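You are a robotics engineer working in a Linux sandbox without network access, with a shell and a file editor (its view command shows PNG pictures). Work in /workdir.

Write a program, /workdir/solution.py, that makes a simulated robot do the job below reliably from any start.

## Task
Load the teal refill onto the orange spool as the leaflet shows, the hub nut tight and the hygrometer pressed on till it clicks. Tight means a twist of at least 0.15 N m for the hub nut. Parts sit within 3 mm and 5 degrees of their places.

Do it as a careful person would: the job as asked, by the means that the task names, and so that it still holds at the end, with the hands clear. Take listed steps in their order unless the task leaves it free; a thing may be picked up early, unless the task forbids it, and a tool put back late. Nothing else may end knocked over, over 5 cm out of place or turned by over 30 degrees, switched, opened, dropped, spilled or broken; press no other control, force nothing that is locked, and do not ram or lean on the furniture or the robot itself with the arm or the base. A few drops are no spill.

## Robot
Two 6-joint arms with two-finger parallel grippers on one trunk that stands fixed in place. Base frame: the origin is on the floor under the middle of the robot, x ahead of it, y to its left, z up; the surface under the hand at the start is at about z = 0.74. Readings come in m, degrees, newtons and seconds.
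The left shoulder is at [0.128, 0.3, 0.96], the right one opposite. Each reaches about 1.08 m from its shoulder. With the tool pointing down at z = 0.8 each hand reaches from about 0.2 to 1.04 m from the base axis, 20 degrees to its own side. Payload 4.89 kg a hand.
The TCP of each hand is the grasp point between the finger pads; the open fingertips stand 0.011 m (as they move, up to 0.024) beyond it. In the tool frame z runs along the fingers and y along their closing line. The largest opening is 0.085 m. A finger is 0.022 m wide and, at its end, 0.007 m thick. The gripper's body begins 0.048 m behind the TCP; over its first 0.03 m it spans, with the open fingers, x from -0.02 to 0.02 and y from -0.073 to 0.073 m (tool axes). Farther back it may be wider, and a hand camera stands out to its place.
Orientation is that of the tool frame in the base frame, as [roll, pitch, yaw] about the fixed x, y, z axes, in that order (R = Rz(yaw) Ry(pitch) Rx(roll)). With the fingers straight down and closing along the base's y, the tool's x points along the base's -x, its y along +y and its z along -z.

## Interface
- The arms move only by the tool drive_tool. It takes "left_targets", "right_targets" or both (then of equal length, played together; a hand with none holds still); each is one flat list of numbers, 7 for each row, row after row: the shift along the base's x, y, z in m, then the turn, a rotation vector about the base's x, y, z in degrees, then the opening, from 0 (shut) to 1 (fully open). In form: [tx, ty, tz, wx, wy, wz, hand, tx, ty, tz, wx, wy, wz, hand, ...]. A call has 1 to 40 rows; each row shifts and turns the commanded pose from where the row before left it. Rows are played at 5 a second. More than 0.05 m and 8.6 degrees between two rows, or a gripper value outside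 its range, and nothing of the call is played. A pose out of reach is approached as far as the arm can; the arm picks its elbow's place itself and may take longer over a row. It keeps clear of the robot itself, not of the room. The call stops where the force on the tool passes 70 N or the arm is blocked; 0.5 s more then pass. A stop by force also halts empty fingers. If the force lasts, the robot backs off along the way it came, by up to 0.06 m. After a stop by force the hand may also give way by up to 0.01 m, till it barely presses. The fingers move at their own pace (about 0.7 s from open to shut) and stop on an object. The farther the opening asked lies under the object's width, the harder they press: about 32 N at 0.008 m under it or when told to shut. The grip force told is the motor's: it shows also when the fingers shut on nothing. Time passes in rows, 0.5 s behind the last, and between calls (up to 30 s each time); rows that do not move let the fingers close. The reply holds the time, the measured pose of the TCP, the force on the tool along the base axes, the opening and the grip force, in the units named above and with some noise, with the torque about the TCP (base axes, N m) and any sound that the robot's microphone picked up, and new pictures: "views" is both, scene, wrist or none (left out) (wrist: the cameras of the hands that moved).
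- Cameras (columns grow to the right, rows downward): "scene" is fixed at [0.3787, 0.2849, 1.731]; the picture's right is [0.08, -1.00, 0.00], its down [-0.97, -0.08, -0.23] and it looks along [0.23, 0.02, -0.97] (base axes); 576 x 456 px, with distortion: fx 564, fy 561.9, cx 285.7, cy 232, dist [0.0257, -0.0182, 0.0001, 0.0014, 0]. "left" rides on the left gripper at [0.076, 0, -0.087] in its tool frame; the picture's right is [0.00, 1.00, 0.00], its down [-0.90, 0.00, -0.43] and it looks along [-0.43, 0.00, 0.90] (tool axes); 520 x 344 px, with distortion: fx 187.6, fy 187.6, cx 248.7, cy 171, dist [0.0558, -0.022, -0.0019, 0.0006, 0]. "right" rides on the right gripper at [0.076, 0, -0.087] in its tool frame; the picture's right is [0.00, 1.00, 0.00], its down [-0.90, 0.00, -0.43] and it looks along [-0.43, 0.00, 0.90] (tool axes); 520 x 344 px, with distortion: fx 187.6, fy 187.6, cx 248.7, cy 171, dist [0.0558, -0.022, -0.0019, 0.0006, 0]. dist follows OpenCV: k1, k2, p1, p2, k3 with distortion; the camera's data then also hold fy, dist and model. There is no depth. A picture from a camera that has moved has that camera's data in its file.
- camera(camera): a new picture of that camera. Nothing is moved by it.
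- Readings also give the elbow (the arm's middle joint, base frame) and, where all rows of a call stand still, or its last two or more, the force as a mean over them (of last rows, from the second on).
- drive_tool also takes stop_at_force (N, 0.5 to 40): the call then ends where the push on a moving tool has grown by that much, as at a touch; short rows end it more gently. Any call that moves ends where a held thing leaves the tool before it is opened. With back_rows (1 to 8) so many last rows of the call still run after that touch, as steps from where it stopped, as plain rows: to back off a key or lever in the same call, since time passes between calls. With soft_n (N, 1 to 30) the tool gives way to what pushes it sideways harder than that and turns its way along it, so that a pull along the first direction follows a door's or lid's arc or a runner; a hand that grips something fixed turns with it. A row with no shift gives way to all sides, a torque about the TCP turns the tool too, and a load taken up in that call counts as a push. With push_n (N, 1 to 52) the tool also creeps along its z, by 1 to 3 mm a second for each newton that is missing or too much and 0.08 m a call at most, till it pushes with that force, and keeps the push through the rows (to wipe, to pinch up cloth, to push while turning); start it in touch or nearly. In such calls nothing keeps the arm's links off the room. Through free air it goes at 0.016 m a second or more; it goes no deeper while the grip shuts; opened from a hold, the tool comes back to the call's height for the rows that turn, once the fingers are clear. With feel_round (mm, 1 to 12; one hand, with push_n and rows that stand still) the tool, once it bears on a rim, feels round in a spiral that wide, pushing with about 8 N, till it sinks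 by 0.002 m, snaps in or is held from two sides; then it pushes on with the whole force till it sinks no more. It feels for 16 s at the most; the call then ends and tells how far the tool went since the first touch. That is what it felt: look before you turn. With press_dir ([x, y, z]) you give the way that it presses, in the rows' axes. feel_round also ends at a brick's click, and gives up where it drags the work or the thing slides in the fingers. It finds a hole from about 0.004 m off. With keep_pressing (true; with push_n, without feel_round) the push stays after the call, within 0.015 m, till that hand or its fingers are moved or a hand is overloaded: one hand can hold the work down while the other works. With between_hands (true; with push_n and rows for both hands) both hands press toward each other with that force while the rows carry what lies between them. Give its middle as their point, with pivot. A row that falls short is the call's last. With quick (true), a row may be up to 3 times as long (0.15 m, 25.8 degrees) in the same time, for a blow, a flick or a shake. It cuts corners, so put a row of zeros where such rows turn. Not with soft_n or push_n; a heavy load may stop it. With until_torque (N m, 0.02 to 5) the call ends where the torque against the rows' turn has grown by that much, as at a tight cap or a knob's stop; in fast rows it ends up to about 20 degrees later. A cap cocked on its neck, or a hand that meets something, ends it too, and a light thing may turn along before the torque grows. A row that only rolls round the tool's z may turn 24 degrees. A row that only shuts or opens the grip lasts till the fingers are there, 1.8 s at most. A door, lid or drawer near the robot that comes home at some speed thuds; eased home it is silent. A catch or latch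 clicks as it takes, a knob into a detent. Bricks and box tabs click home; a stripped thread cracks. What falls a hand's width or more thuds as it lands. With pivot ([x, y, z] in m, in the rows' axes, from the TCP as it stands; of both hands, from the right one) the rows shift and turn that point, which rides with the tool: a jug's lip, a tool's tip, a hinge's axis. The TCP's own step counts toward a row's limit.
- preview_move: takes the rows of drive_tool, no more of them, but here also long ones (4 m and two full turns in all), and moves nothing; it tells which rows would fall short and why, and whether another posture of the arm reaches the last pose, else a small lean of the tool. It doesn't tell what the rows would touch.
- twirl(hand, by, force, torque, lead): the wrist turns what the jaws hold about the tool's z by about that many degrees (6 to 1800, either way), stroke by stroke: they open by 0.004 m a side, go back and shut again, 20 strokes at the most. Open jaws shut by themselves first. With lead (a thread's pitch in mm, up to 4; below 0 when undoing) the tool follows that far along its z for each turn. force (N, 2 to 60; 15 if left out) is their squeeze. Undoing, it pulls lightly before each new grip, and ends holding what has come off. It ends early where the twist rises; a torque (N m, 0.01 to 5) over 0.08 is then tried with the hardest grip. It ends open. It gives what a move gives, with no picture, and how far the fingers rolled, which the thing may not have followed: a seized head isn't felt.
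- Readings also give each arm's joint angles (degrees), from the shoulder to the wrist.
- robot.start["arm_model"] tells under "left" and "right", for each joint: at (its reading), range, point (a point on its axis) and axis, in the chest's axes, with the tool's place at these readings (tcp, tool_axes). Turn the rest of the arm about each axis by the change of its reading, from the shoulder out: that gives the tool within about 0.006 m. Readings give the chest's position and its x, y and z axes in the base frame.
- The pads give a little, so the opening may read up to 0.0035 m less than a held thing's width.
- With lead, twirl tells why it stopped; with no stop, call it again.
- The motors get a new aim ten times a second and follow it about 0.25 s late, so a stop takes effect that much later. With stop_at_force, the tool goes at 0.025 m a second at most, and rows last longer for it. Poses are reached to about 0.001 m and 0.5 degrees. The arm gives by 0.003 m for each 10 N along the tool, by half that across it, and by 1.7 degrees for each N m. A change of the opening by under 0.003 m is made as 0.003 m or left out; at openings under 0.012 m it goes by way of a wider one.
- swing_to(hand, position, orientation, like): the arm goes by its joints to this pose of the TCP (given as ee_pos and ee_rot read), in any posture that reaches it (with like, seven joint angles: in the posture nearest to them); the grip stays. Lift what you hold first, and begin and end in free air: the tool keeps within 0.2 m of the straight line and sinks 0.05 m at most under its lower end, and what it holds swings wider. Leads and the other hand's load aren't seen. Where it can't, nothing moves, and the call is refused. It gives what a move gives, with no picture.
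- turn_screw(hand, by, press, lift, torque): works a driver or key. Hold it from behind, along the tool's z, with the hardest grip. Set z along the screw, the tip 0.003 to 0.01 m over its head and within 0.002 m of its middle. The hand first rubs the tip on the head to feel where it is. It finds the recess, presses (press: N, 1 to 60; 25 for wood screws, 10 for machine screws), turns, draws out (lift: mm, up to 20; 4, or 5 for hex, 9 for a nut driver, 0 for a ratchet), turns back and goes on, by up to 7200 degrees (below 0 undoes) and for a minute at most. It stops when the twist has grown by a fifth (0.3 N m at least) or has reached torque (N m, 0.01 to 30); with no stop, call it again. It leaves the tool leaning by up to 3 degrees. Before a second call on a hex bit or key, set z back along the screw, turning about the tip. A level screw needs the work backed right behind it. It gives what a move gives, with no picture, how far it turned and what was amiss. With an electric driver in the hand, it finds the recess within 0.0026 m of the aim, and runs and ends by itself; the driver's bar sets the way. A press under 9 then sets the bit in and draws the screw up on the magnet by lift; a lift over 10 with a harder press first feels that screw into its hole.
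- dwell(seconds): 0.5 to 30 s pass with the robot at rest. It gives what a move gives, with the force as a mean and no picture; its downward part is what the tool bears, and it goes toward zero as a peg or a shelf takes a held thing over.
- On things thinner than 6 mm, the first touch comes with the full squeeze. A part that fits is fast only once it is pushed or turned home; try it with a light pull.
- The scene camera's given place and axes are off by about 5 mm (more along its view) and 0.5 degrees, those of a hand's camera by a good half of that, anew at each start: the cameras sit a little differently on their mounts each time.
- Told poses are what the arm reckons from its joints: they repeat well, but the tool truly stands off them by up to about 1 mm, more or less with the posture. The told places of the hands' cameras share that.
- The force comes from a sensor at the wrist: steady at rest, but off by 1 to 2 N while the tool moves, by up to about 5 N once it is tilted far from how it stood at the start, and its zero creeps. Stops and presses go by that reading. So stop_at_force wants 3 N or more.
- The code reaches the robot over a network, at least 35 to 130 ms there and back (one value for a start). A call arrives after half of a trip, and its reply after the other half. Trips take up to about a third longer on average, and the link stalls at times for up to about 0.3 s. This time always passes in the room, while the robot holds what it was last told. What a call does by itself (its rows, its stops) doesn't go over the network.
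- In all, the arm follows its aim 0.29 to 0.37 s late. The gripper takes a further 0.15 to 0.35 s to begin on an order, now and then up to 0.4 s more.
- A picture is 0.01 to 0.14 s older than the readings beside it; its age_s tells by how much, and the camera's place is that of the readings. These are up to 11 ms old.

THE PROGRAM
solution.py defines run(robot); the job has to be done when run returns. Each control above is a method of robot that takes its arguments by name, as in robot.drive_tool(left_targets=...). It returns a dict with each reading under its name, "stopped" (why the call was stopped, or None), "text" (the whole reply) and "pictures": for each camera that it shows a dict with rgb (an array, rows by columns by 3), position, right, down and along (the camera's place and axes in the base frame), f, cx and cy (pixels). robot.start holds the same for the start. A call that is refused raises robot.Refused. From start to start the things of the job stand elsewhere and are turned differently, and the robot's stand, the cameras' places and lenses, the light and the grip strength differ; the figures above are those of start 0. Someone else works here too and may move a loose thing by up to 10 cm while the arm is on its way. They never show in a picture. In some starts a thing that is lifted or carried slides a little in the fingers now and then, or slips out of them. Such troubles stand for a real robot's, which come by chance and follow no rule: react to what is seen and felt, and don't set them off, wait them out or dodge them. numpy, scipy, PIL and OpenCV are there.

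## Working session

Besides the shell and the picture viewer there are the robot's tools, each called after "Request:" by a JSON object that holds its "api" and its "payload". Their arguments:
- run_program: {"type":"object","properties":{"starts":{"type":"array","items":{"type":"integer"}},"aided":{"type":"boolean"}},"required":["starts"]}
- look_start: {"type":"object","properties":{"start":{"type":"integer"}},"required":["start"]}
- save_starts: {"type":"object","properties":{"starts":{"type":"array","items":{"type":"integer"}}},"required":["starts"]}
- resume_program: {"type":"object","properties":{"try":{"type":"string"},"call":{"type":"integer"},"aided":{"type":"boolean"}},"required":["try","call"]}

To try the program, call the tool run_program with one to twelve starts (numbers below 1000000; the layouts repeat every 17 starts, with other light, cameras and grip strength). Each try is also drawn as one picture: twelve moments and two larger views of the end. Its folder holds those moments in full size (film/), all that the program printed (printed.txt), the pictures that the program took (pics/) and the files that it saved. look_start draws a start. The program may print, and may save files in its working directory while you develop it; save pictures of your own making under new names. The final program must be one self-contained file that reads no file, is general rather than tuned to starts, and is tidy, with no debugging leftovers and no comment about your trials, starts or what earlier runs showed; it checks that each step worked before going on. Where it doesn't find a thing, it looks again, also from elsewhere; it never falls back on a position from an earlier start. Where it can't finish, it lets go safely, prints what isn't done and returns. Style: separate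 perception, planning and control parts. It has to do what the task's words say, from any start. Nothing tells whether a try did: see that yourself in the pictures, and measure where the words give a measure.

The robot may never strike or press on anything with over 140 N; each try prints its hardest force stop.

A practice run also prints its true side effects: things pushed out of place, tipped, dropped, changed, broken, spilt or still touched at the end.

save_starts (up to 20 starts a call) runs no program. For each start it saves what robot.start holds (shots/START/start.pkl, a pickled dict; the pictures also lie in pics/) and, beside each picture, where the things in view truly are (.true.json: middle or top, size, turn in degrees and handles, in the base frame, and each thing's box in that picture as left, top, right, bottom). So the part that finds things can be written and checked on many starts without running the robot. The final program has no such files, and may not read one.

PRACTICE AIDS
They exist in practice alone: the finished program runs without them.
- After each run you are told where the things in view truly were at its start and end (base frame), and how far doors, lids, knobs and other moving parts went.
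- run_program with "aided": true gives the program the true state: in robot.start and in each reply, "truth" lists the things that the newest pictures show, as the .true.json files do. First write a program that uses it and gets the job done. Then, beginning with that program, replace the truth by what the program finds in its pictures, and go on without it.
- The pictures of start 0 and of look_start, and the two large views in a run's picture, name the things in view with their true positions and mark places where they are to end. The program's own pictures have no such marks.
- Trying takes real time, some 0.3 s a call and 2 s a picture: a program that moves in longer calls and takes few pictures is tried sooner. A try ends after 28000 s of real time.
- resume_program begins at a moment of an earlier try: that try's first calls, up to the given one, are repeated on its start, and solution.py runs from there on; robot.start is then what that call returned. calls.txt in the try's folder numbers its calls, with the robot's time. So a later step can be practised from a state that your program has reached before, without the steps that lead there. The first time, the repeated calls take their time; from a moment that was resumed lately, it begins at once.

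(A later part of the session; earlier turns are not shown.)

View /workdir/v/a.png

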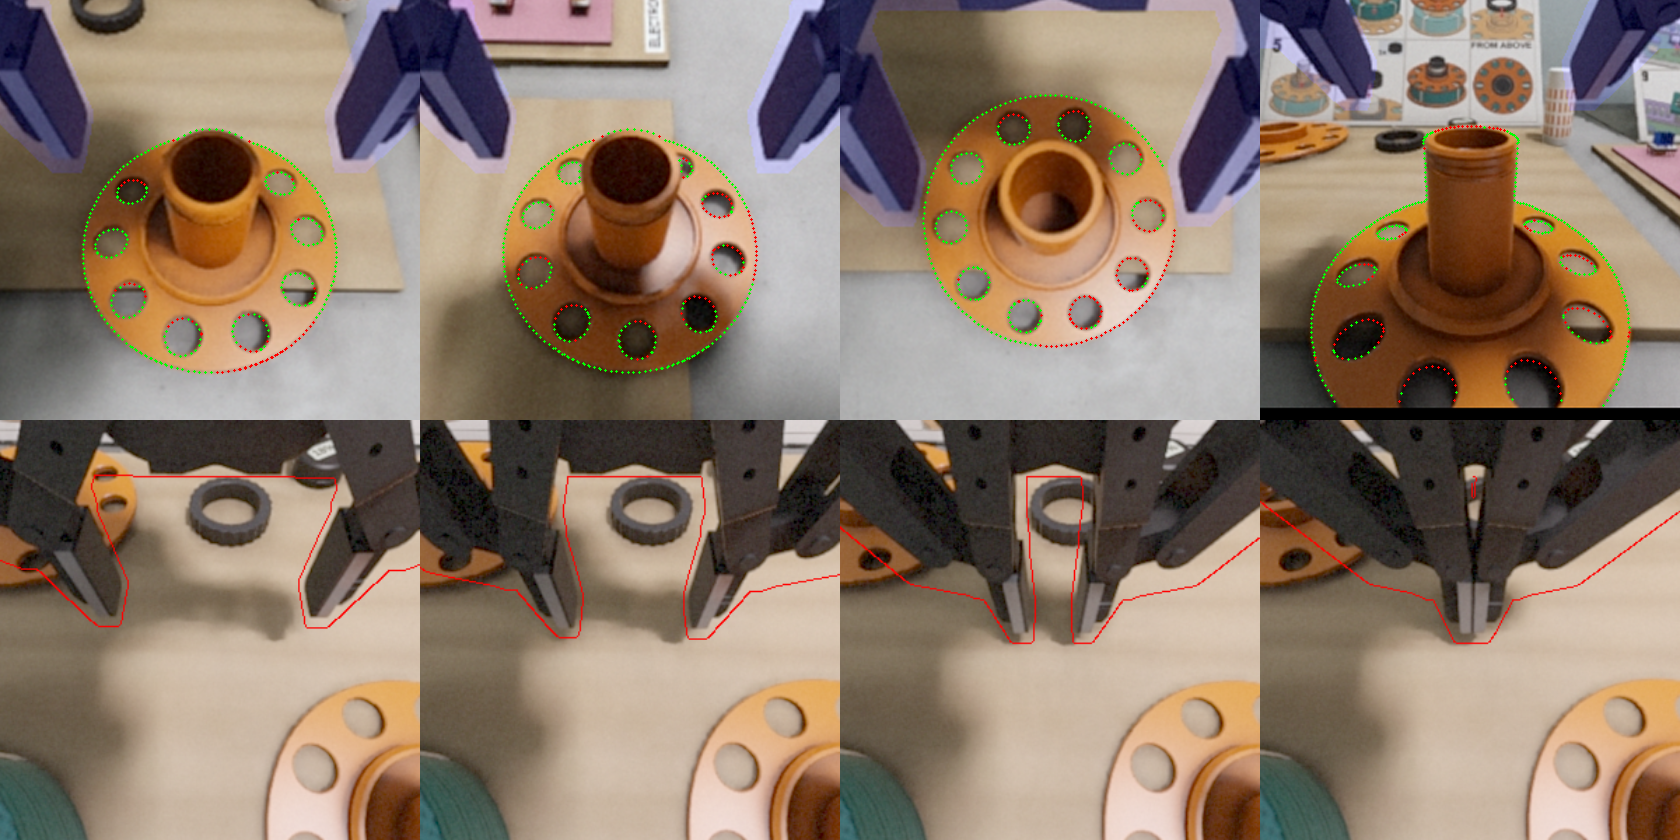

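```bash
cd /workdir && ls -la && cat build.sh && cat dev.py && cat vis.py && cat base.py
```

```text
total 116
drwxr-xr-x  8 agent agent  4096 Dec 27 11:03 .
drwxr-xr-x 22 root  root   4096 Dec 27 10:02 ..
-rw-r--r--  1 agent agent  2602 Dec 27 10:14 base.py
-rwxr-xr-x  1 agent agent   193 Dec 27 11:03 build.sh
-rw-r--r--  1 agent agent  1240 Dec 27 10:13 dev.py
-rw-r--r--  1 agent agent   939 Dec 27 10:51 ex.py
-rwxr-xr-x  1 agent agent   165 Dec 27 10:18 last.sh
-rw-r--r--  1 agent agent 22084 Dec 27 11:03 lib.py
drwxr-xr-x  2 agent agent  4096 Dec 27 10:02 pics
drwxr-xr-x 13 agent agent  4096 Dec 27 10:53 runs
drwxr-xr-x 19 agent agent  4096 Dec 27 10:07 shots
-rw-r--r--  1 agent agent 22084 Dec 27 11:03 solution.py
drwxr-xr-x  2 agent agent  4096 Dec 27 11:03 src
drwxr-xr-x  3 agent agent  4096 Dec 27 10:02 start0
-rw-r--r--  1 agent agent  1401 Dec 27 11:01 t1.py
-rw-r--r--  1 agent agent  1080 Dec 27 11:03 t2.py
drwxr-xr-x  2 agent agent  4096 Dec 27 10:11 v
-rw-r--r--  1 agent agent  1003 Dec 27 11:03 vis.py
#!/bin/bash
cd /workdir; cat src/*.py > lib.py
if [ "$1" = final ]; then grep -v '#DEV' lib.py > solution.py; elif [ -n "$1" ]; then cat lib.py $1 > solution.py; else cp lib.py solution.py; fi
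import pickle,cv2,numpy as np,json
def start(i): return pickle.load(open(f'shots/{i}/start.pkl','rb'))
def truths(i):
    t={}
    for c in ['scene','left','right']:
        for th in json.load(open(f'shots/{i}/pics/000_{c}.true.json'))['things']: t[th['name']]=th
    return t
def proj(pic,P):
    R=np.array([pic['right'],pic['down'],pic['along']],float); U,_,V=np.linalg.svd(R); R=U@V
    q=(np.asarray(P)-pic['position'])@R.T
    x=q[...,0]/q[...,2]; y=q[...,1]/q[...,2]; k1,k2,p1,p2,k3=pic['dist']; r2=x*x+y*y
    s=1+r2*(k1+r2*(k2+r2*k3))
    return np.stack([pic['f']*(x*s+2*p1*x*y+p2*(r2+2*x*x))+pic['cx'],pic['fy']*(y*s+p1*(r2+2*y*y)+2*p2*x*y)+pic['cy']],-1)
def top(pic,z,x0,x1,y0,y1,res):
    X,Y=np.meshgrid(np.arange(x1,x0,-res),np.arange(y1,y0,-res),indexing='ij')
    uv=proj(pic,np.stack([X,Y,X*0+z],-1)).astype(np.float32)
    return cv2.remap(pic['rgb'],uv[...,0],uv[...,1],cv2.INTER_CUBIC)
def up(i,f): return cv2.resize(i,None,fx=f,fy=f,interpolation=cv2.INTER_CUBIC)
def save(n,im): cv2.imwrite(f'v/{n}.png',np.ascontiguousarray(im[...,::-1]) if im.ndim==3 else im)
def tile(ims,c):
    ims=list(ims)
    while len(ims)%c: ims.append(ims[0]*0)
    return np.vstack([np.hstack(ims[i:i+c]) for i in range(0,len(ims),c)])
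from lib import *
from dev import *
def load(run,n): return pickle.load(open(f'runs/{run}/{n}.pkl','rb'))
def tpose(part,t):
    return upright([t['centre'][0],t['centre'][1],t['centre'][2]-part.height/2],t['yaw'])
def tr(r): return {t['name']:t for t in r['truth']}
def draw(view,part,pose,others=(),size=420,cover=True):
    e=visible_edges(view,part,pose,others); px=view.project(e.points)
    c=view.project(part.centre(pose)); rad=max(part.radius,part.height/2)*1.45/view.pixel_size(part.centre(pose))
    k=size/(2*rad); M=np.array([[-k,0,size/2+k*c[0]],[0,-k,size/2+k*c[1]]])
    im=np.clip(view.rgb/255,0,1)**0.7*255
    if cover: im[...,2]+=view.covered*40
    im=cv2.warpAffine(np.clip(im,0,255).astype(np.uint8),M,(size,size),flags=cv2.INTER_CUBIC)
    if len(px):
        off,st=measure_edges(view,e,2)
        for p,o,s in zip(px,off,st):
            q=M@np.append(p,1); cv2.circle(im,(int(round(q[0])),int(round(q[1]))),1,(0,255,0) if abs(o)<0.7 and s>0.5 else (255,0,0),-1)
    return im
import numpy as np, cv2, pickle, os
from scipy.spatial.transform import Rotation as Rot
DOWN=np.array([[-1.,0,0],[0,1,0],[0,0,-1]])
def rz(d): return Rot.from_euler('z',d,degrees=True).as_matrix()
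def ry(d): return Rot.from_euler('y',d,degrees=True).as_matrix()
def rx(d): return Rot.from_euler('x',d,degrees=True).as_matrix()
def tip(w): return 0.011+np.sqrt(0.05715**2-(0.0375-(0.085-w)/2)**2)-0.0431
class Arm:
    def __init__(s,robot,side,state=None):
        s.r=robot; s.side=side; s.st=robot.start; s.open=min(1,s.st[side+'_width']/0.085); s.n=0
    @property
    def p(s): return np.array(s.st[s.side+'_ee_pos'])
    @property
    def R(s): return Rot.from_euler('xyz',s.st[s.side+'_ee_rot'],degrees=True).as_matrix()
    def rows(s,p,R,o,step=0.04,ang=8):
        p=s.p if p is None else np.array(p,float); R=s.R if R is None else R
        d=p-s.p; w=Rot.from_matrix(R@s.R.T).as_rotvec(degrees=True)
        n=int(max(1,np.ceil(np.linalg.norm(d)/step),np.ceil(np.linalg.norm(w)/ang)))
        return [list(d/n)+list(w/n)+[o]]*n
    def drive(s,rows,tag='',**k):
        for i in range(0,len(rows),40):
            s.st=s.r.drive_tool(**{s.side+'_targets':[float(x) for r in rows[i:i+40] for x in r]},**k)
            if s.st['stopped']: break
        s.log(tag)
        return s.st
    def log(s,tag=''):
        st=s.st;h=s.side
        if tag is None and not st['stopped']: return
        ex=[l for l in st['text'].split('\n') if not l.startswith(('clock','left_','right_','chest','left joints','right joints','stops so','hardest'))]
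        print(f"{tag} t={st['clock']} p={st[h+'_ee_pos']} r={st[h+'_ee_rot']} F={st[h+'_force']} T={st[h+'_ft_torque']} w={st[h+'_width']} g={st[h+'_grip_force']}",' | '.join(ex))
    def go(s,p=None,R=None,o=None,step=0.04,ang=8,tag=None,**k):
        if o is not None: s.open=o
        return s.drive(s.rows(p,R,s.open,step,ang)+[[0]*6+[s.open]]*(1 if k else 2),tag,**k)
    def by(s,d,**k): return s.go(s.p+d,**k)
    def grip(s,o,n=1,tag='grip'):
        s.open=o
        return s.drive([[0]*6+[o]]*n,tag)
    def snap(s,name,cam=None):
        cam=cam or s.side
        r=s.r.camera(camera=cam)
        r['st']={k:v for k,v in s.st.items() if k not in('pictures','truth')}
        pickle.dump(r,open(name+'.pkl','wb'))
        return r
    def tell(s,name,*names,cam=None):
        T=truth(s.snap(name,cam))
        for n in T:
            if any(k in n for k in names): print('   TRUE',name,n,T[n]['centre'],T[n]['yaw'],T[n]['tilt'],T[n]['foot_top_z'])
        return T
def truth(st):
    t=st.get('truth') or []
    return {x['name']:x for x in t}
```

```bash
cd /workdir && cat src/a_geometry.py src/b_view.py
```

```text
"""Load the filament refill onto the two-part spool, as its leaflet shows.

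Order of work: refill onto the lower half, upper half on top, hub nut screwed
tight, desiccant pod into the hub, hygrometer clicked onto the pod.

The file has five parts: geometry and part models, perception, planning,
control, and the job itself. Units are metres, degrees, newtons and seconds.
"""
import itertools
from dataclasses import dataclass, field

import cv2
import numpy as np
from scipy import ndimage
from scipy.spatial.transform import Rotation

# =============================================================================
# Geometry and part models
# =============================================================================

X, Y, Z = np.eye(3)
TOOL_DOWN = np.diag([-1.0, 1.0, -1.0])
TABLE_Z = 0.74
BOARD_SIZE = np.array([0.30, 0.41])
BOARD_THICKNESS = 0.009
MAX_OPENING = 0.085
FINGER_WIDTH = 0.022


def unit(v):
    v = np.asarray(v, float)
    return v / np.maximum(np.linalg.norm(v, axis=-1, keepdims=True), 1e-12)


def turn(vector):
    """Rotation matrix of a rotation vector in degrees."""
    return Rotation.from_rotvec(np.asarray(vector, float), degrees=True).as_matrix()


def turn_vector(matrix):
    return Rotation.from_matrix(matrix).as_rotvec(degrees=True)


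def angle_between(a, b):
    return float(np.degrees(np.arctan2(np.linalg.norm(np.cross(a, b)), np.dot(a, b))))


def swing(a, b):
    """Rotation vector of the shortest turn that takes direction a to b."""
    axis = np.cross(a, b)
    if np.linalg.norm(axis) < 1e-9:
        axis = np.cross(a, X if abs(a[0]) < 0.9 else Y)
    return unit(axis) * angle_between(a, b)


def wrap(angle, period=360.0):
    return (angle + period / 2) % period - period / 2


def heading(angle):
    """Level unit vectors at these angles from the x axis."""
    a = np.radians(angle)
    return np.stack([np.cos(a), np.sin(a), np.zeros_like(a)], -1)


@dataclass
class Pose:
    p: np.ndarray
    R: np.ndarray = field(default_factory=lambda: np.eye(3))

    def __matmul__(self, other):
        return Pose(self.p + self.R @ other.p, self.R @ other.R)

    def inverse(self):
        return Pose(-self.R.T @ self.p, self.R.T)

    def apply(self, points):
        return np.asarray(points) @ self.R.T + self.p

    def shifted(self, shift):
        return Pose(self.p + shift, self.R)

    def turned(self, vector, about=None):
        about = self.p if about is None else about
        R = turn(vector)
        return Pose(about + R @ (self.p - about), R @ self.R)

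    @property
    def axis(self):
        return self.R[:, 2]

    @property
    def tilt(self):
        return angle_between(self.axis, Z)

    @property
    def yaw(self):
        x = turn(swing(self.axis, Z)) @ self.R[:, 0]
        return float(np.degrees(np.arctan2(x[1], x[0])))


def upright(position, yaw=0.0):
    return Pose(np.array(position, float), turn(Z * yaw))


AIR, ORANGE, TEAL, CARD, BLACK, WHITE, DISPLAY, WOOD = range(8)

HOLE_COUNT = 10
HOLE_CIRCLE = 0.0555
HOLE_RADIUS = 0.0092
DISPLAY_BOX = (-0.0125, 0.0125, -0.004, 0.010)


@dataclass(frozen=True)
class Tube:
    """A piece of a round part: radii and heights in the part's own frame."""
    inner: float
    outer: float
    low: float
    high: float
    material: int
    holes: bool = False
    display: bool = False


@dataclass(frozen=True)
class Part:
    """A round part; its frame lies in the middle of its foot, z along its axis."""
    name: str
    tubes: tuple
    grip_width: float
    seat: float

    @property
    def radius(self):
        return max(t.outer for t in self.tubes)

    @property
    def height(self):
        return max(t.high for t in self.tubes)

    def centre(self, pose):
        return pose.apply([0.0, 0.0, self.height / 2])


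LOWER = Part("lower spool half", (
    Tube(0.0, 0.0700, 0.0, 0.004, ORANGE, holes=True),
    Tube(0.034, 0.038, 0.004, 0.009, ORANGE),
    Tube(0.0165, 0.020, 0.004, 0.071, ORANGE)), grip_width=0.040, seat=0.0)
REFILL = Part("filament refill", (
    Tube(0.041, 0.062, 0.0, 0.040, TEAL),
    Tube(0.039, 0.041, 0.0, 0.040, CARD)), grip_width=0.0232, seat=0.004)
UPPER = Part("upper spool half", (
    Tube(0.034, 0.038, 0.0, 0.005, ORANGE),
    Tube(0.021, 0.0700, 0.005, 0.009, ORANGE, holes=True),
    Tube(0.021, 0.027, 0.009, 0.021, ORANGE)), grip_width=0.054, seat=0.039)
NUT = Part("hub nut", (
    Tube(0.0205, 0.027, 0.0, 0.012, BLACK),), grip_width=0.0553, seat=0.060)
POD = Part("desiccant pod", (
    Tube(0.0, 0.0135, 0.0, 0.002, WHITE),
    Tube(0.0, 0.0152, 0.002, 0.084, WHITE)), grip_width=0.0304, seat=0.004)
HYGROMETER = Part("hygrometer", (
    Tube(0.0, 0.0195, 0.0, 0.014, BLACK),
    Tube(0.0, 0.018, 0.014, 0.016, BLACK, display=True)), grip_width=0.0389, seat=0.082)
PARTS = (LOWER, REFILL, UPPER, NUT, POD, HYGROMETER)

CAMERA_MOUNT = Pose(np.array([0.0764, 0.0, -0.0873]), turn(Y * -25.49) @ turn(Z * 90.0))


def fingertip_reach(width):
    """How far the fingertips stand beyond the TCP at this opening."""
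    return float(np.sqrt(0.05715 ** 2 - (width / 2 - 0.005) ** 2) - 0.0322)


def gripper_blocks(width):
    """The gripper as convex blocks, each given by its corners in the tool frame."""
    def block(half_x, outline):
        return np.array([(x, y, z) for x in (-half_x, half_x) for y, z in outline])

    face, tip = width / 2, fingertip_reach(width)
    finger = [(face, tip), (face + 0.007, tip), (face + 0.015, tip - 0.038), (face, tip - 0.038)]
    knuckle = [(face, tip - 0.036), (face + 0.016, tip - 0.036), (face + 0.031, tip - 0.047),
               (face + 0.031, tip - 0.056), (face, tip - 0.052)]
    linkage = [(face + 0.001, tip - 0.041), (face + 0.031, tip - 0.050), (0.068, -0.088),
               (0.030, -0.100), (0.004, -0.086)]
    blocks = [block(0.038, [(-0.044, -0.066), (0.044, -0.066), (0.044, -0.150), (-0.044, -0.150)])]
    for side in (1, -1):
        for half_x, outline in ((0.011, finger), (0.014, knuckle), (0.020, linkage)):
            blocks.append(block(half_x, [(side * y, z) for y, z in outline]))
    return blocks


# =============================================================================
# Perception: pictures
# =============================================================================

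def ramp(value, low, high):
    return np.clip((value - low) / (high - low), 0.0, 1.0)


def likeness(material, rgb):
    """How well white-balanced colours (board brightness about 150) suit a material, 0 to 1."""
    log = np.log(np.maximum(rgb, 0.0) + 8.0)
    red, yellow = log[..., 0] - log[..., 1], log[..., 1] - log[..., 2]
    bright = rgb.max(-1)
    if material == ORANGE:
        return ramp(red, 0.24, 0.42)
    if material == TEAL:
        return ramp(-red, 0.12, 0.40)
    if material == CARD:
        return ramp(red, -0.15, 0.10)
    if material == BLACK:
        warm = np.maximum(log[..., 0] - log[..., 2], 0.0)
        return ramp(-bright * (1 + 2 * warm), -120.0, -65.0)
    if material == DISPLAY:
        return ramp(bright, 45.0, 80.0) * ramp(-red, -0.14, -0.06)
    if material == WOOD:
        return (ramp(red, 0.04, 0.10) * ramp(-red, -0.36, -0.26) * ramp(yellow, 0.10, 0.18)
                * ramp(bright, 25.0, 45.0))
    return ramp(bright, 40.0, 80.0) * ramp(-np.abs(red + yellow), -0.34, -0.18)


class View:
    """One picture with its camera. A hand camera's view also knows the tool and its fingers."""

    def __init__(self, picture, mount_error=None, finger_width=None):
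        axes = np.array([picture["right"], picture["down"], picture["along"]], float).T
        self.told = Pose(np.array(picture["position"], float), Rotation.from_matrix(axes).as_matrix())
        self.correct(np.zeros(6) if mount_error is None else mount_error)
        self.focal = np.array([picture["f"], picture.get("fy", picture["f"])], float)
        self.middle = np.array([picture["cx"], picture["cy"]], float)
        self.distortion = np.array(picture.get("dist", np.zeros(5)), float)
        self.rgb = self._balanced(np.asarray(picture["rgb"], np.float32)[..., :3])
        self.covered = np.zeros(self.rgb.shape[:2], np.float32)
        self.tool = None
        if finger_width is not None:
            self.tool = self.told @ CAMERA_MOUNT.inverse()
            self._cover_gripper(finger_width, 2 if mount_error is not None else 6)

    def correct(self, mount_error):
        self.camera = self.told @ Pose(mount_error[:3], turn(mount_error[3:]))

    @staticmethod
    def _balanced(rgb):
        sample = cv2.blur(rgb, (5, 5))[::4, ::4].reshape(-1, 3)
        sample = sample[sample.min(1) > 40]
        log = np.log(sample + 8.0)
        grey = sample[log.max(1) - log.min(1) < 0.2]
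        if len(grey) < 200:
            return rgb
        cast = np.median(grey / grey.mean(1, keepdims=True), 0)
        level = np.clip(185.0 / np.percentile(sample.max(1), 90), 0.7, 1.5)
        return (rgb * (level / cast)).astype(np.float32)

    def _cover_gripper(self, width, margin):
        blend = np.linspace(0, 1, 6)[:, None, None, None]
        for corners in gripper_blocks(width):
            points = (corners[:, None] * blend + corners[None] * (1 - blend)).reshape(-1, 3)
            pixels = self.project(self.tool.apply(points))
            pixels = pixels[np.isfinite(pixels).all(1)]
            if len(pixels) > 2:
                cv2.fillConvexPoly(self.covered, cv2.convexHull(np.round(pixels).astype(np.int32)), 1.0)
        self.covered = cv2.dilate(self.covered, np.ones((2 * margin + 1,) * 2, np.uint8))

    def project(self, points):
        """Pixels of base-frame points; NaN for points far outside the field of view."""
        local = (np.asarray(points) - self.camera.p) @ self.camera.R
        depth = np.where(local[..., 2] > 0.005, local[..., 2], np.nan)
        x, y = local[..., 0] / depth, local[..., 1] / depth
        k1, k2, p1, p2, k3 = self.distortion
        r2 = x * x + y * y
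        r2 = np.where(r2 < 3.2, r2, np.nan)
        radial = 1 + r2 * (k1 + r2 * (k2 + r2 * k3))
        bent = np.stack([x * radial + 2 * p1 * x * y + p2 * (r2 + 2 * x * x),
                         y * radial + p1 * (r2 + 2 * y * y) + 2 * p2 * x * y], -1)
        return bent * self.focal + self.middle

    def pixel_size(self, point):
        return float(np.linalg.norm(point - self.camera.p) / self.focal[0])

    @staticmethod
    def _lookup(image, pixels, outside):
        grid = np.nan_to_num(pixels, nan=-9.0).astype(np.float32)
        return cv2.remap(image, grid[..., 0], grid[..., 1], cv2.INTER_LINEAR,
                         borderMode=cv2.BORDER_CONSTANT, borderValue=outside)

    def colour_at(self, pixels):
        """Colours at a two-dimensional array of pixels."""
        return self._lookup(self.rgb, pixels, (0.0, 0.0, 0.0))

    def shows(self, pixels):
        """Whether pixels lie in the picture and clear of the gripper."""
        return self._lookup(self.covered, pixels, 1.0) < 0.01
```

```bash
cd /workdir && cat src/c_fit.py t2.py; ls runs runs/* | head -150
```

```text
# =============================================================================
# Perception: fitting part models to the edges in a picture
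# =============================================================================

def _in_hole(points):
    radius = np.hypot(points[:, 0], points[:, 1])
    angle = np.radians(wrap(np.degrees(np.arctan2(points[:, 1], points[:, 0])), 360 / HOLE_COUNT))
    return radius ** 2 + HOLE_CIRCLE ** 2 - 2 * radius * HOLE_CIRCLE * np.cos(angle) < HOLE_RADIUS ** 2


def _hit_tube(tube, origin, rays):
    """Distance at which each ray meets a tube (inf where it misses), and the material there."""
    with np.errstate(divide="ignore", invalid="ignore"):
        planes = (np.array([[tube.low], [tube.high]]) - origin[2]) / rays[:, 2]
        a = rays[:, 0] ** 2 + rays[:, 1] ** 2
        b = (rays[:, :2] @ origin[:2]) / a
        base = b * b - (origin[:2] @ origin[:2]) / a
        outer, inner = np.sqrt(base + tube.outer ** 2 / a), np.sqrt(base + tube.inner ** 2 / a)
        enter, leave = np.maximum(planes.min(0), -b - outer), np.minimum(planes.max(0), -b + outer)
        enter = np.where(np.abs(enter + b) < inner, inner - b, enter)
        hit = (enter < leave) & (enter > 0)
    first = origin + rays * np.where(hit, enter, 0.0)[:, None]
    if tube.holes:
        hit &= ~(_in_hole(first) & _in_hole(origin + rays * np.where(hit, leave, 0.0)[:, None]))
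    material = np.full(len(rays), tube.material)
    if tube.display:
        x0, x1, y0, y1 = DISPLAY_BOX
        material[(first[:, 2] > tube.high - 1e-6) & (x0 < first[:, 0]) & (first[:, 0] < x1)
                 & (y0 < first[:, 1]) & (first[:, 1] < y1)] = DISPLAY
    return np.where(hit, enter, np.inf), material


def cast_rays(origin, rays, bodies):
    """First hits of unit rays among (part, pose) bodies: distance, material and body number."""
    distance = np.full(len(rays), np.inf)
    material, owner = np.full(len(rays), AIR), np.full(len(rays), -1)
    for number, (part, pose) in enumerate(bodies):
        local_origin, local_rays = (origin - pose.p) @ pose.R, rays @ pose.R
        for tube in part.tubes:
            found, stuff = _hit_tube(tube, local_origin, local_rays)
            nearer = found < distance
            distance[nearer], material[nearer], owner[nearer] = found[nearer], stuff[nearer], number
    return distance, material, owner


def _outline(part, eye, spacing):
    """Points and tangents, in the part's frame, of all lines that may show as an edge."""
    pieces = []

    def circle(centre, radius, height):
        angles = np.linspace(0, 360, max(10, int(2 * np.pi * radius / spacing)), endpoint=False)
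        pieces.append((centre + radius * heading(angles) + Z * height, heading(angles + 90)))

    def line(a, b):
        count = max(2, int(np.linalg.norm(b - a) / spacing))
        share = (np.arange(count)[:, None] + 0.5) / count
        pieces.append((a + share * (b - a), np.tile(unit(b - a), (count, 1))))

    for tube in part.tubes:
        for height in (tube.low, tube.high):
            circle(np.zeros(3), tube.outer, height)
            if tube.inner > 0:
                circle(np.zeros(3), tube.inner, height)
            for centre in HOLE_CIRCLE * heading(np.arange(HOLE_COUNT) * 360 / HOLE_COUNT) if tube.holes else ():
                circle(centre, HOLE_RADIUS, height)
        away = np.hypot(eye[0], eye[1])
        if away > tube.outer and tube.high - tube.low > 2 * spacing:
            for side in (1, -1):
                angle = np.arctan2(eye[1], eye[0]) + side * np.arccos(tube.outer / away)
                foot = tube.outer * heading(np.degrees(angle))
                line(foot + Z * tube.low, foot + Z * tube.high)
        if tube.display:
            x0, x1, y0, y1 = DISPLAY_BOX
            corners = np.array([(x0, y0), (x1, y0), (x1, y1), (x0, y1), (x0, y0)])
            for a, b in zip(corners, corners[1:]):
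                line(np.append(a, tube.high), np.append(b, tube.high))
    return np.concatenate([p for p, _ in pieces]), np.concatenate([t for _, t in pieces])


@dataclass
class Edges:
    """Model edge points that a view should show, with the material on their two sides."""
    points: np.ndarray
    normals: np.ndarray
    inside: np.ndarray
    outside: np.ndarray


def visible_edges(view, part, pose, others):
    eye = view.camera.p
    size = view.pixel_size(part.centre(pose))
    points, tangents = _outline(part, (eye - pose.p) @ pose.R, size * (2.0 if part.radius < 0.04 else 3.0))
    points, tangents = pose.apply(points), tangents @ pose.R.T
    sight = points - eye
    distance = np.linalg.norm(sight, axis=1)
    across = unit(np.cross(sight, tangents)) * (distance / view.focal[0])[:, None]
    rays = np.concatenate([unit(sight + k * across) for k in (-1.8, -0.12, 0.12, 1.8)])
    depth, material, owner = (a.reshape(4, -1) for a in cast_rays(eye, rays, [(part, pose), *others]))
    on_part = (owner == 0) & (np.abs(depth - distance) < 0.008)
    flip = ~on_part[1]
    keep = ((material[1] != material[2]) & (material[0] == material[1]) & (material[2] == material[3])
            & (on_part[1] | on_part[2]) & (depth[1:3].min(0) > distance - 0.008))
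    pixels = view.project(points)
    along = unit(view.project(points + 1e-4 * tangents) - pixels)
    normals = np.stack([along[:, 1], -along[:, 0]], 1)
    outward = view.project(points + np.where(flip[:, None], -across, across)) - pixels
    normals *= np.sign((normals * outward).sum(1))[:, None]
    keep &= np.isfinite(normals).all(1)
    keep &= view.shows(pixels[:, None] + np.array([[-1.5], [1.5]]) * normals[:, None]).all(1)
    inside, outside = np.where(flip, material[2], material[1]), np.where(flip, material[1], material[2])
    return Edges(points[keep], normals[keep], inside[keep], outside[keep])


def measure_edges(view, edges, reach):
    """Offset in pixels from each model edge to the best real edge within reach, and its strength."""
    steps = np.arange(-reach - 2.5, reach + 2.6, 0.5)
    pixels = view.project(edges.points)[:, None] + steps[:, None] * edges.normals[:, None]
    rgb, shown = view.colour_at(pixels), view.shows(pixels)
    smooth = ndimage.uniform_filter1d(rgb, 3, axis=1)
    near_in, near_out, far_in, far_out = smooth[:, 3:-7], smooth[:, 7:-3], smooth[:, 1:-9], smooth[:, 9:-1]
    change = np.log(np.maximum(near_out, 0) + 15) - np.log(np.maximum(near_in, 0) + 15)
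    shade = change.mean(-1)
    contrast = np.sqrt(shade ** 2 + 3 * ((change - shade[..., None]) ** 2).sum(-1))
    suits = np.zeros_like(contrast)
    for inside, outside in set(zip(edges.inside, edges.outside)):
        rows = (edges.inside == inside) & (edges.outside == outside)
        beyond = (1 - (0.45 if inside in (WHITE, BLACK) else 0.85) * likeness(inside, far_out[rows])
                  if outside == AIR else likeness(outside, far_out[rows]))
        if inside == BLACK:
            beyond = beyond * (shade[rows] > 0)
        suits[rows] = likeness(inside, far_in[rows]) * beyond
    offsets = steps[5:-5]
    suits *= shown[:, 3:-7] & shown[:, 7:-3]
    best = np.argmax(contrast / (contrast + 0.6) * suits / (1 + 0.7 * (offsets / reach) ** 2), 1)
    rows = np.arange(len(best))
    window = rgb[rows[:, None], best[:, None] + np.arange(1, 10)]
    step = window[:, -1] - window[:, 0]
    share = ((window - window[:, :1]) * step[:, None]).sum(-1) / ((step ** 2).sum(-1, keepdims=True) + 1e-6)
    exact = 2.0 - 0.5 * (np.clip(share, 0, 1).sum(1) - 0.5)
    strength = ramp(contrast[rows, best], 0.06, 0.25) * ramp(suits[rows, best], 0.15, 0.55)
    return offsets[best] + exact, strength


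def edge_slopes(view, edges):
    """Pixels that each edge moves along its normal per metre of shift along x, y and z."""
    pixels = view.project(edges.points)
    moves = [((view.project(edges.points + 1e-5 * axis) - pixels) * edges.normals).sum(1) for axis in (X, Y, Z)]
    return np.nan_to_num(np.stack(moves, 1) / 1e-5)


@dataclass
class Fit:
    pose: Pose
    quality: float
    count: int


@dataclass
class Belief:
    """Expected pose, with the spread of shifts and turns along the given axes."""
    pose: Pose
    shift: tuple
    turn: tuple
    axes: np.ndarray = field(default_factory=lambda: np.eye(3))

    def equations(self, part, pose):
        error = np.concatenate([(part.centre(self.pose) - part.centre(pose)) @ self.axes,
                                turn_vector(self.pose.R @ pose.R.T) @ self.axes])
        spread = np.array([*self.shift, *self.turn], float)
        return np.kron(np.eye(2), self.axes.T) / spread[:, None], error / spread


def resting(pose, height_spread=0.0003):
    return Belief(pose, (0.05, 0.05, height_spread), (0.1, 0.1, 60.0))


def loose(pose):
    return Belief(pose, (0.05, 0.05, 0.008), (12.0, 12.0, 12.0 if pose.tilt > 45 else 60.0))


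EDGE_NOISE = 0.9
MOUNT_SPREAD = np.array([0.004, 0.004, 0.004, 0.4, 0.4, 0.4])


def fit_part(views, part, belief, others=(), reaches=(6, 4, 3, 2, 1.5), start=None, mount_error=None):
    """Fit a part's pose to its edges. A mount_error array, if given, is refined in place with it."""
    pose = belief.pose if start is None else start
    unknowns = 6 if mount_error is None else 12
    quality, count = 0.0, 0
    for reach in reaches:
        centre = part.centre(pose)
        slopes, offsets, strengths = [], [], []
        for view in views:
            edges = visible_edges(view, part, pose, others)
            if len(edges.points) == 0:
                continue
            offset, strength = measure_edges(view, edges, reach)
            slope = edge_slopes(view, edges)
            columns = [slope, np.radians(np.cross(edges.points - centre, slope))]
            if mount_error is not None:
                columns += [-slope @ view.camera.R,
                            -np.radians(np.cross(edges.points - view.camera.p, slope)) @ view.camera.R]
            slopes.append(np.hstack(columns))
            offsets.append(offset)
            strengths.append(strength)
        count = sum(map(len, offsets))
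        if count < 12:
            return Fit(pose, 0.0, count)
        slope, offset, strength = map(np.concatenate, (slopes, offsets, strengths))
        prior, wanted = np.zeros((unknowns, unknowns)), np.zeros(unknowns)
        prior[:6, :6], wanted[:6] = belief.equations(part, pose)
        if mount_error is not None:
            prior[6:, 6:], wanted[6:] = np.diag(1 / MOUNT_SPREAD), -mount_error / MOUNT_SPREAD
        change = np.zeros(unknowns)
        for scale in np.geomspace(reach, max(0.45, reach / 3), 5):
            weight = strength / (1 + ((offset - slope @ change) / scale) ** 2) ** 2 / max(EDGE_NOISE, scale) ** 2
            change = np.linalg.solve((slope.T * weight) @ slope + prior.T @ prior,
                                     (slope.T * weight) @ offset + prior.T @ wanted)
        pose = pose.turned(change[3:6], centre).shifted(change[:3])
        if mount_error is not None:
            mount_error += change[6:]
            for view in views:
                view.correct(mount_error)
        quality = float(np.mean(strength * np.exp(-((offset - slope @ change) / 0.9) ** 2)))
    return Fit(pose, quality, count)


from vis import *
import time
rs=[load('003_start15',f'cal{k}') for k in range(9)]
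m=np.zeros(6)
vs=[View(r['pictures']['left'],m,0.085) for r in rs]
P=tpose(LOWER,tr(rs[0])[LOWER.name])
best=max((fit_part(vs[:1],LOWER,resting(upright(P.p,y),0.003)) for y in (0,9,18,27)),key=lambda f:f.quality)
print(best.pose.p,best.pose.yaw,best.quality,P.p,P.yaw)
t=time.time()
f=fit_part(vs,LOWER,resting(upright(P.p,best.pose.yaw),0.01),reaches=(8,6,4,3,2,1.5,1.5),mount_error=m)
print(f.pose.p,f.pose.yaw,f.quality,m,time.time()-t)
for v in vs:
    g=fit_part([v],LOWER,loose(f.pose),reaches=(2,1.5,1.5)); print(np.round((g.pose.p-f.pose.p)*1000,2),round(g.pose.tilt,2),round(g.quality,2),g.count)
ims=[draw(vs[k],LOWER,f.pose) for k in (0,1,6,8)]
for o in ['1','0.65','0.27','0']:
    r=load('003_start15','open'+o); v=View(r['pictures']['left'],m,r['st']['left_width'])
    im=np.clip(v.rgb/255,0,1)**0.5*255; e=cv2.Canny((v.covered*255).astype(np.uint8),50,100)>0; im[e]=(255,0,0)
    ims.append(cv2.resize(im.astype(np.uint8)[::-1,::-1][:300,120:420],(420,420)))
save('a',tile(ims,4))
runs:
002_start7
003_start15
004_start7
005_start7
006_start7
007_start7
008_start7
009_start7
010_start21
010_start38
010_start4

runs/002_start7:
a.pkl
calls.txt
desiccant_pod.pkl
filament_refill.pkl
film
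film.png
hub_nut.pkl
hygrometer.pkl
leaf1.pkl
leaf2.pkl
leaf3.pkl
leaf4.pkl
leaf5.pkl
lower_spool_half.pkl
pics
printed.txt
solution.py
upper_spool_half.pkl

runs/003_start15:
cal0.pkl
cal1.pkl
cal2.pkl
cal3.pkl
cal4.pkl
cal5.pkl
cal6.pkl
cal7.pkl
cal8.pkl
calls.txt
film
film.png
high.pkl
open0.27.pkl
open0.46.pkl
open0.65.pkl
open0.pkl
open1.pkl
pics
printed.txt
solution.py
up0.pkl
up1.pkl
up2.pkl

runs/004_start7:
calls.txt
film
film.png
pics
printed.txt
r_done.pkl
r_done2.pkl
r_down.pkl
r_grip.pkl
r_lift.pkl
r_mid.pkl
r_open.pkl
r_over.pkl
r_pre.pkl
solution.py
tmp.pkl
u_down.pkl
u_grip.pkl
u_lift.pkl
u_over.pkl
u_pre.pkl

runs/005_start7:
calls.txt
film
film.png
n_down.pkl
n_grip.pkl
n_lift.pkl
n_over.pkl
n_pre.pkl
n_t0.pkl
n_t1.pkl
n_t2.pkl
n_t3.pkl
n_t4.pkl
pics
printed.txt
solution.py
tmp.pkl
u_done.pkl

runs/006_start7:
calls.txt
film
film.png
pics
printed.txt
solution.py
tw0.pkl
tw1.pkl
tw2.pkl
tw3.pkl

runs/007_start7:
calls.txt
film
film.png
pics
printed.txt
solution.py
tmp.pkl
x.pkl

runs/008_start7:
calls.txt
film
film.png
pics
printed.txt
solution.py
tmp.pkl
x.pkl

runs/009_start7:
calls.txt
film
film.png
h_done.pkl
h_down.pkl
h_grip.pkl
h_lift.pkl
h_over.pkl
h_p.pkl
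h_pre.pkl
n_done.pkl
p_done.pkl
p_down.pkl
p_grip.pkl
p_lift.pkl
```

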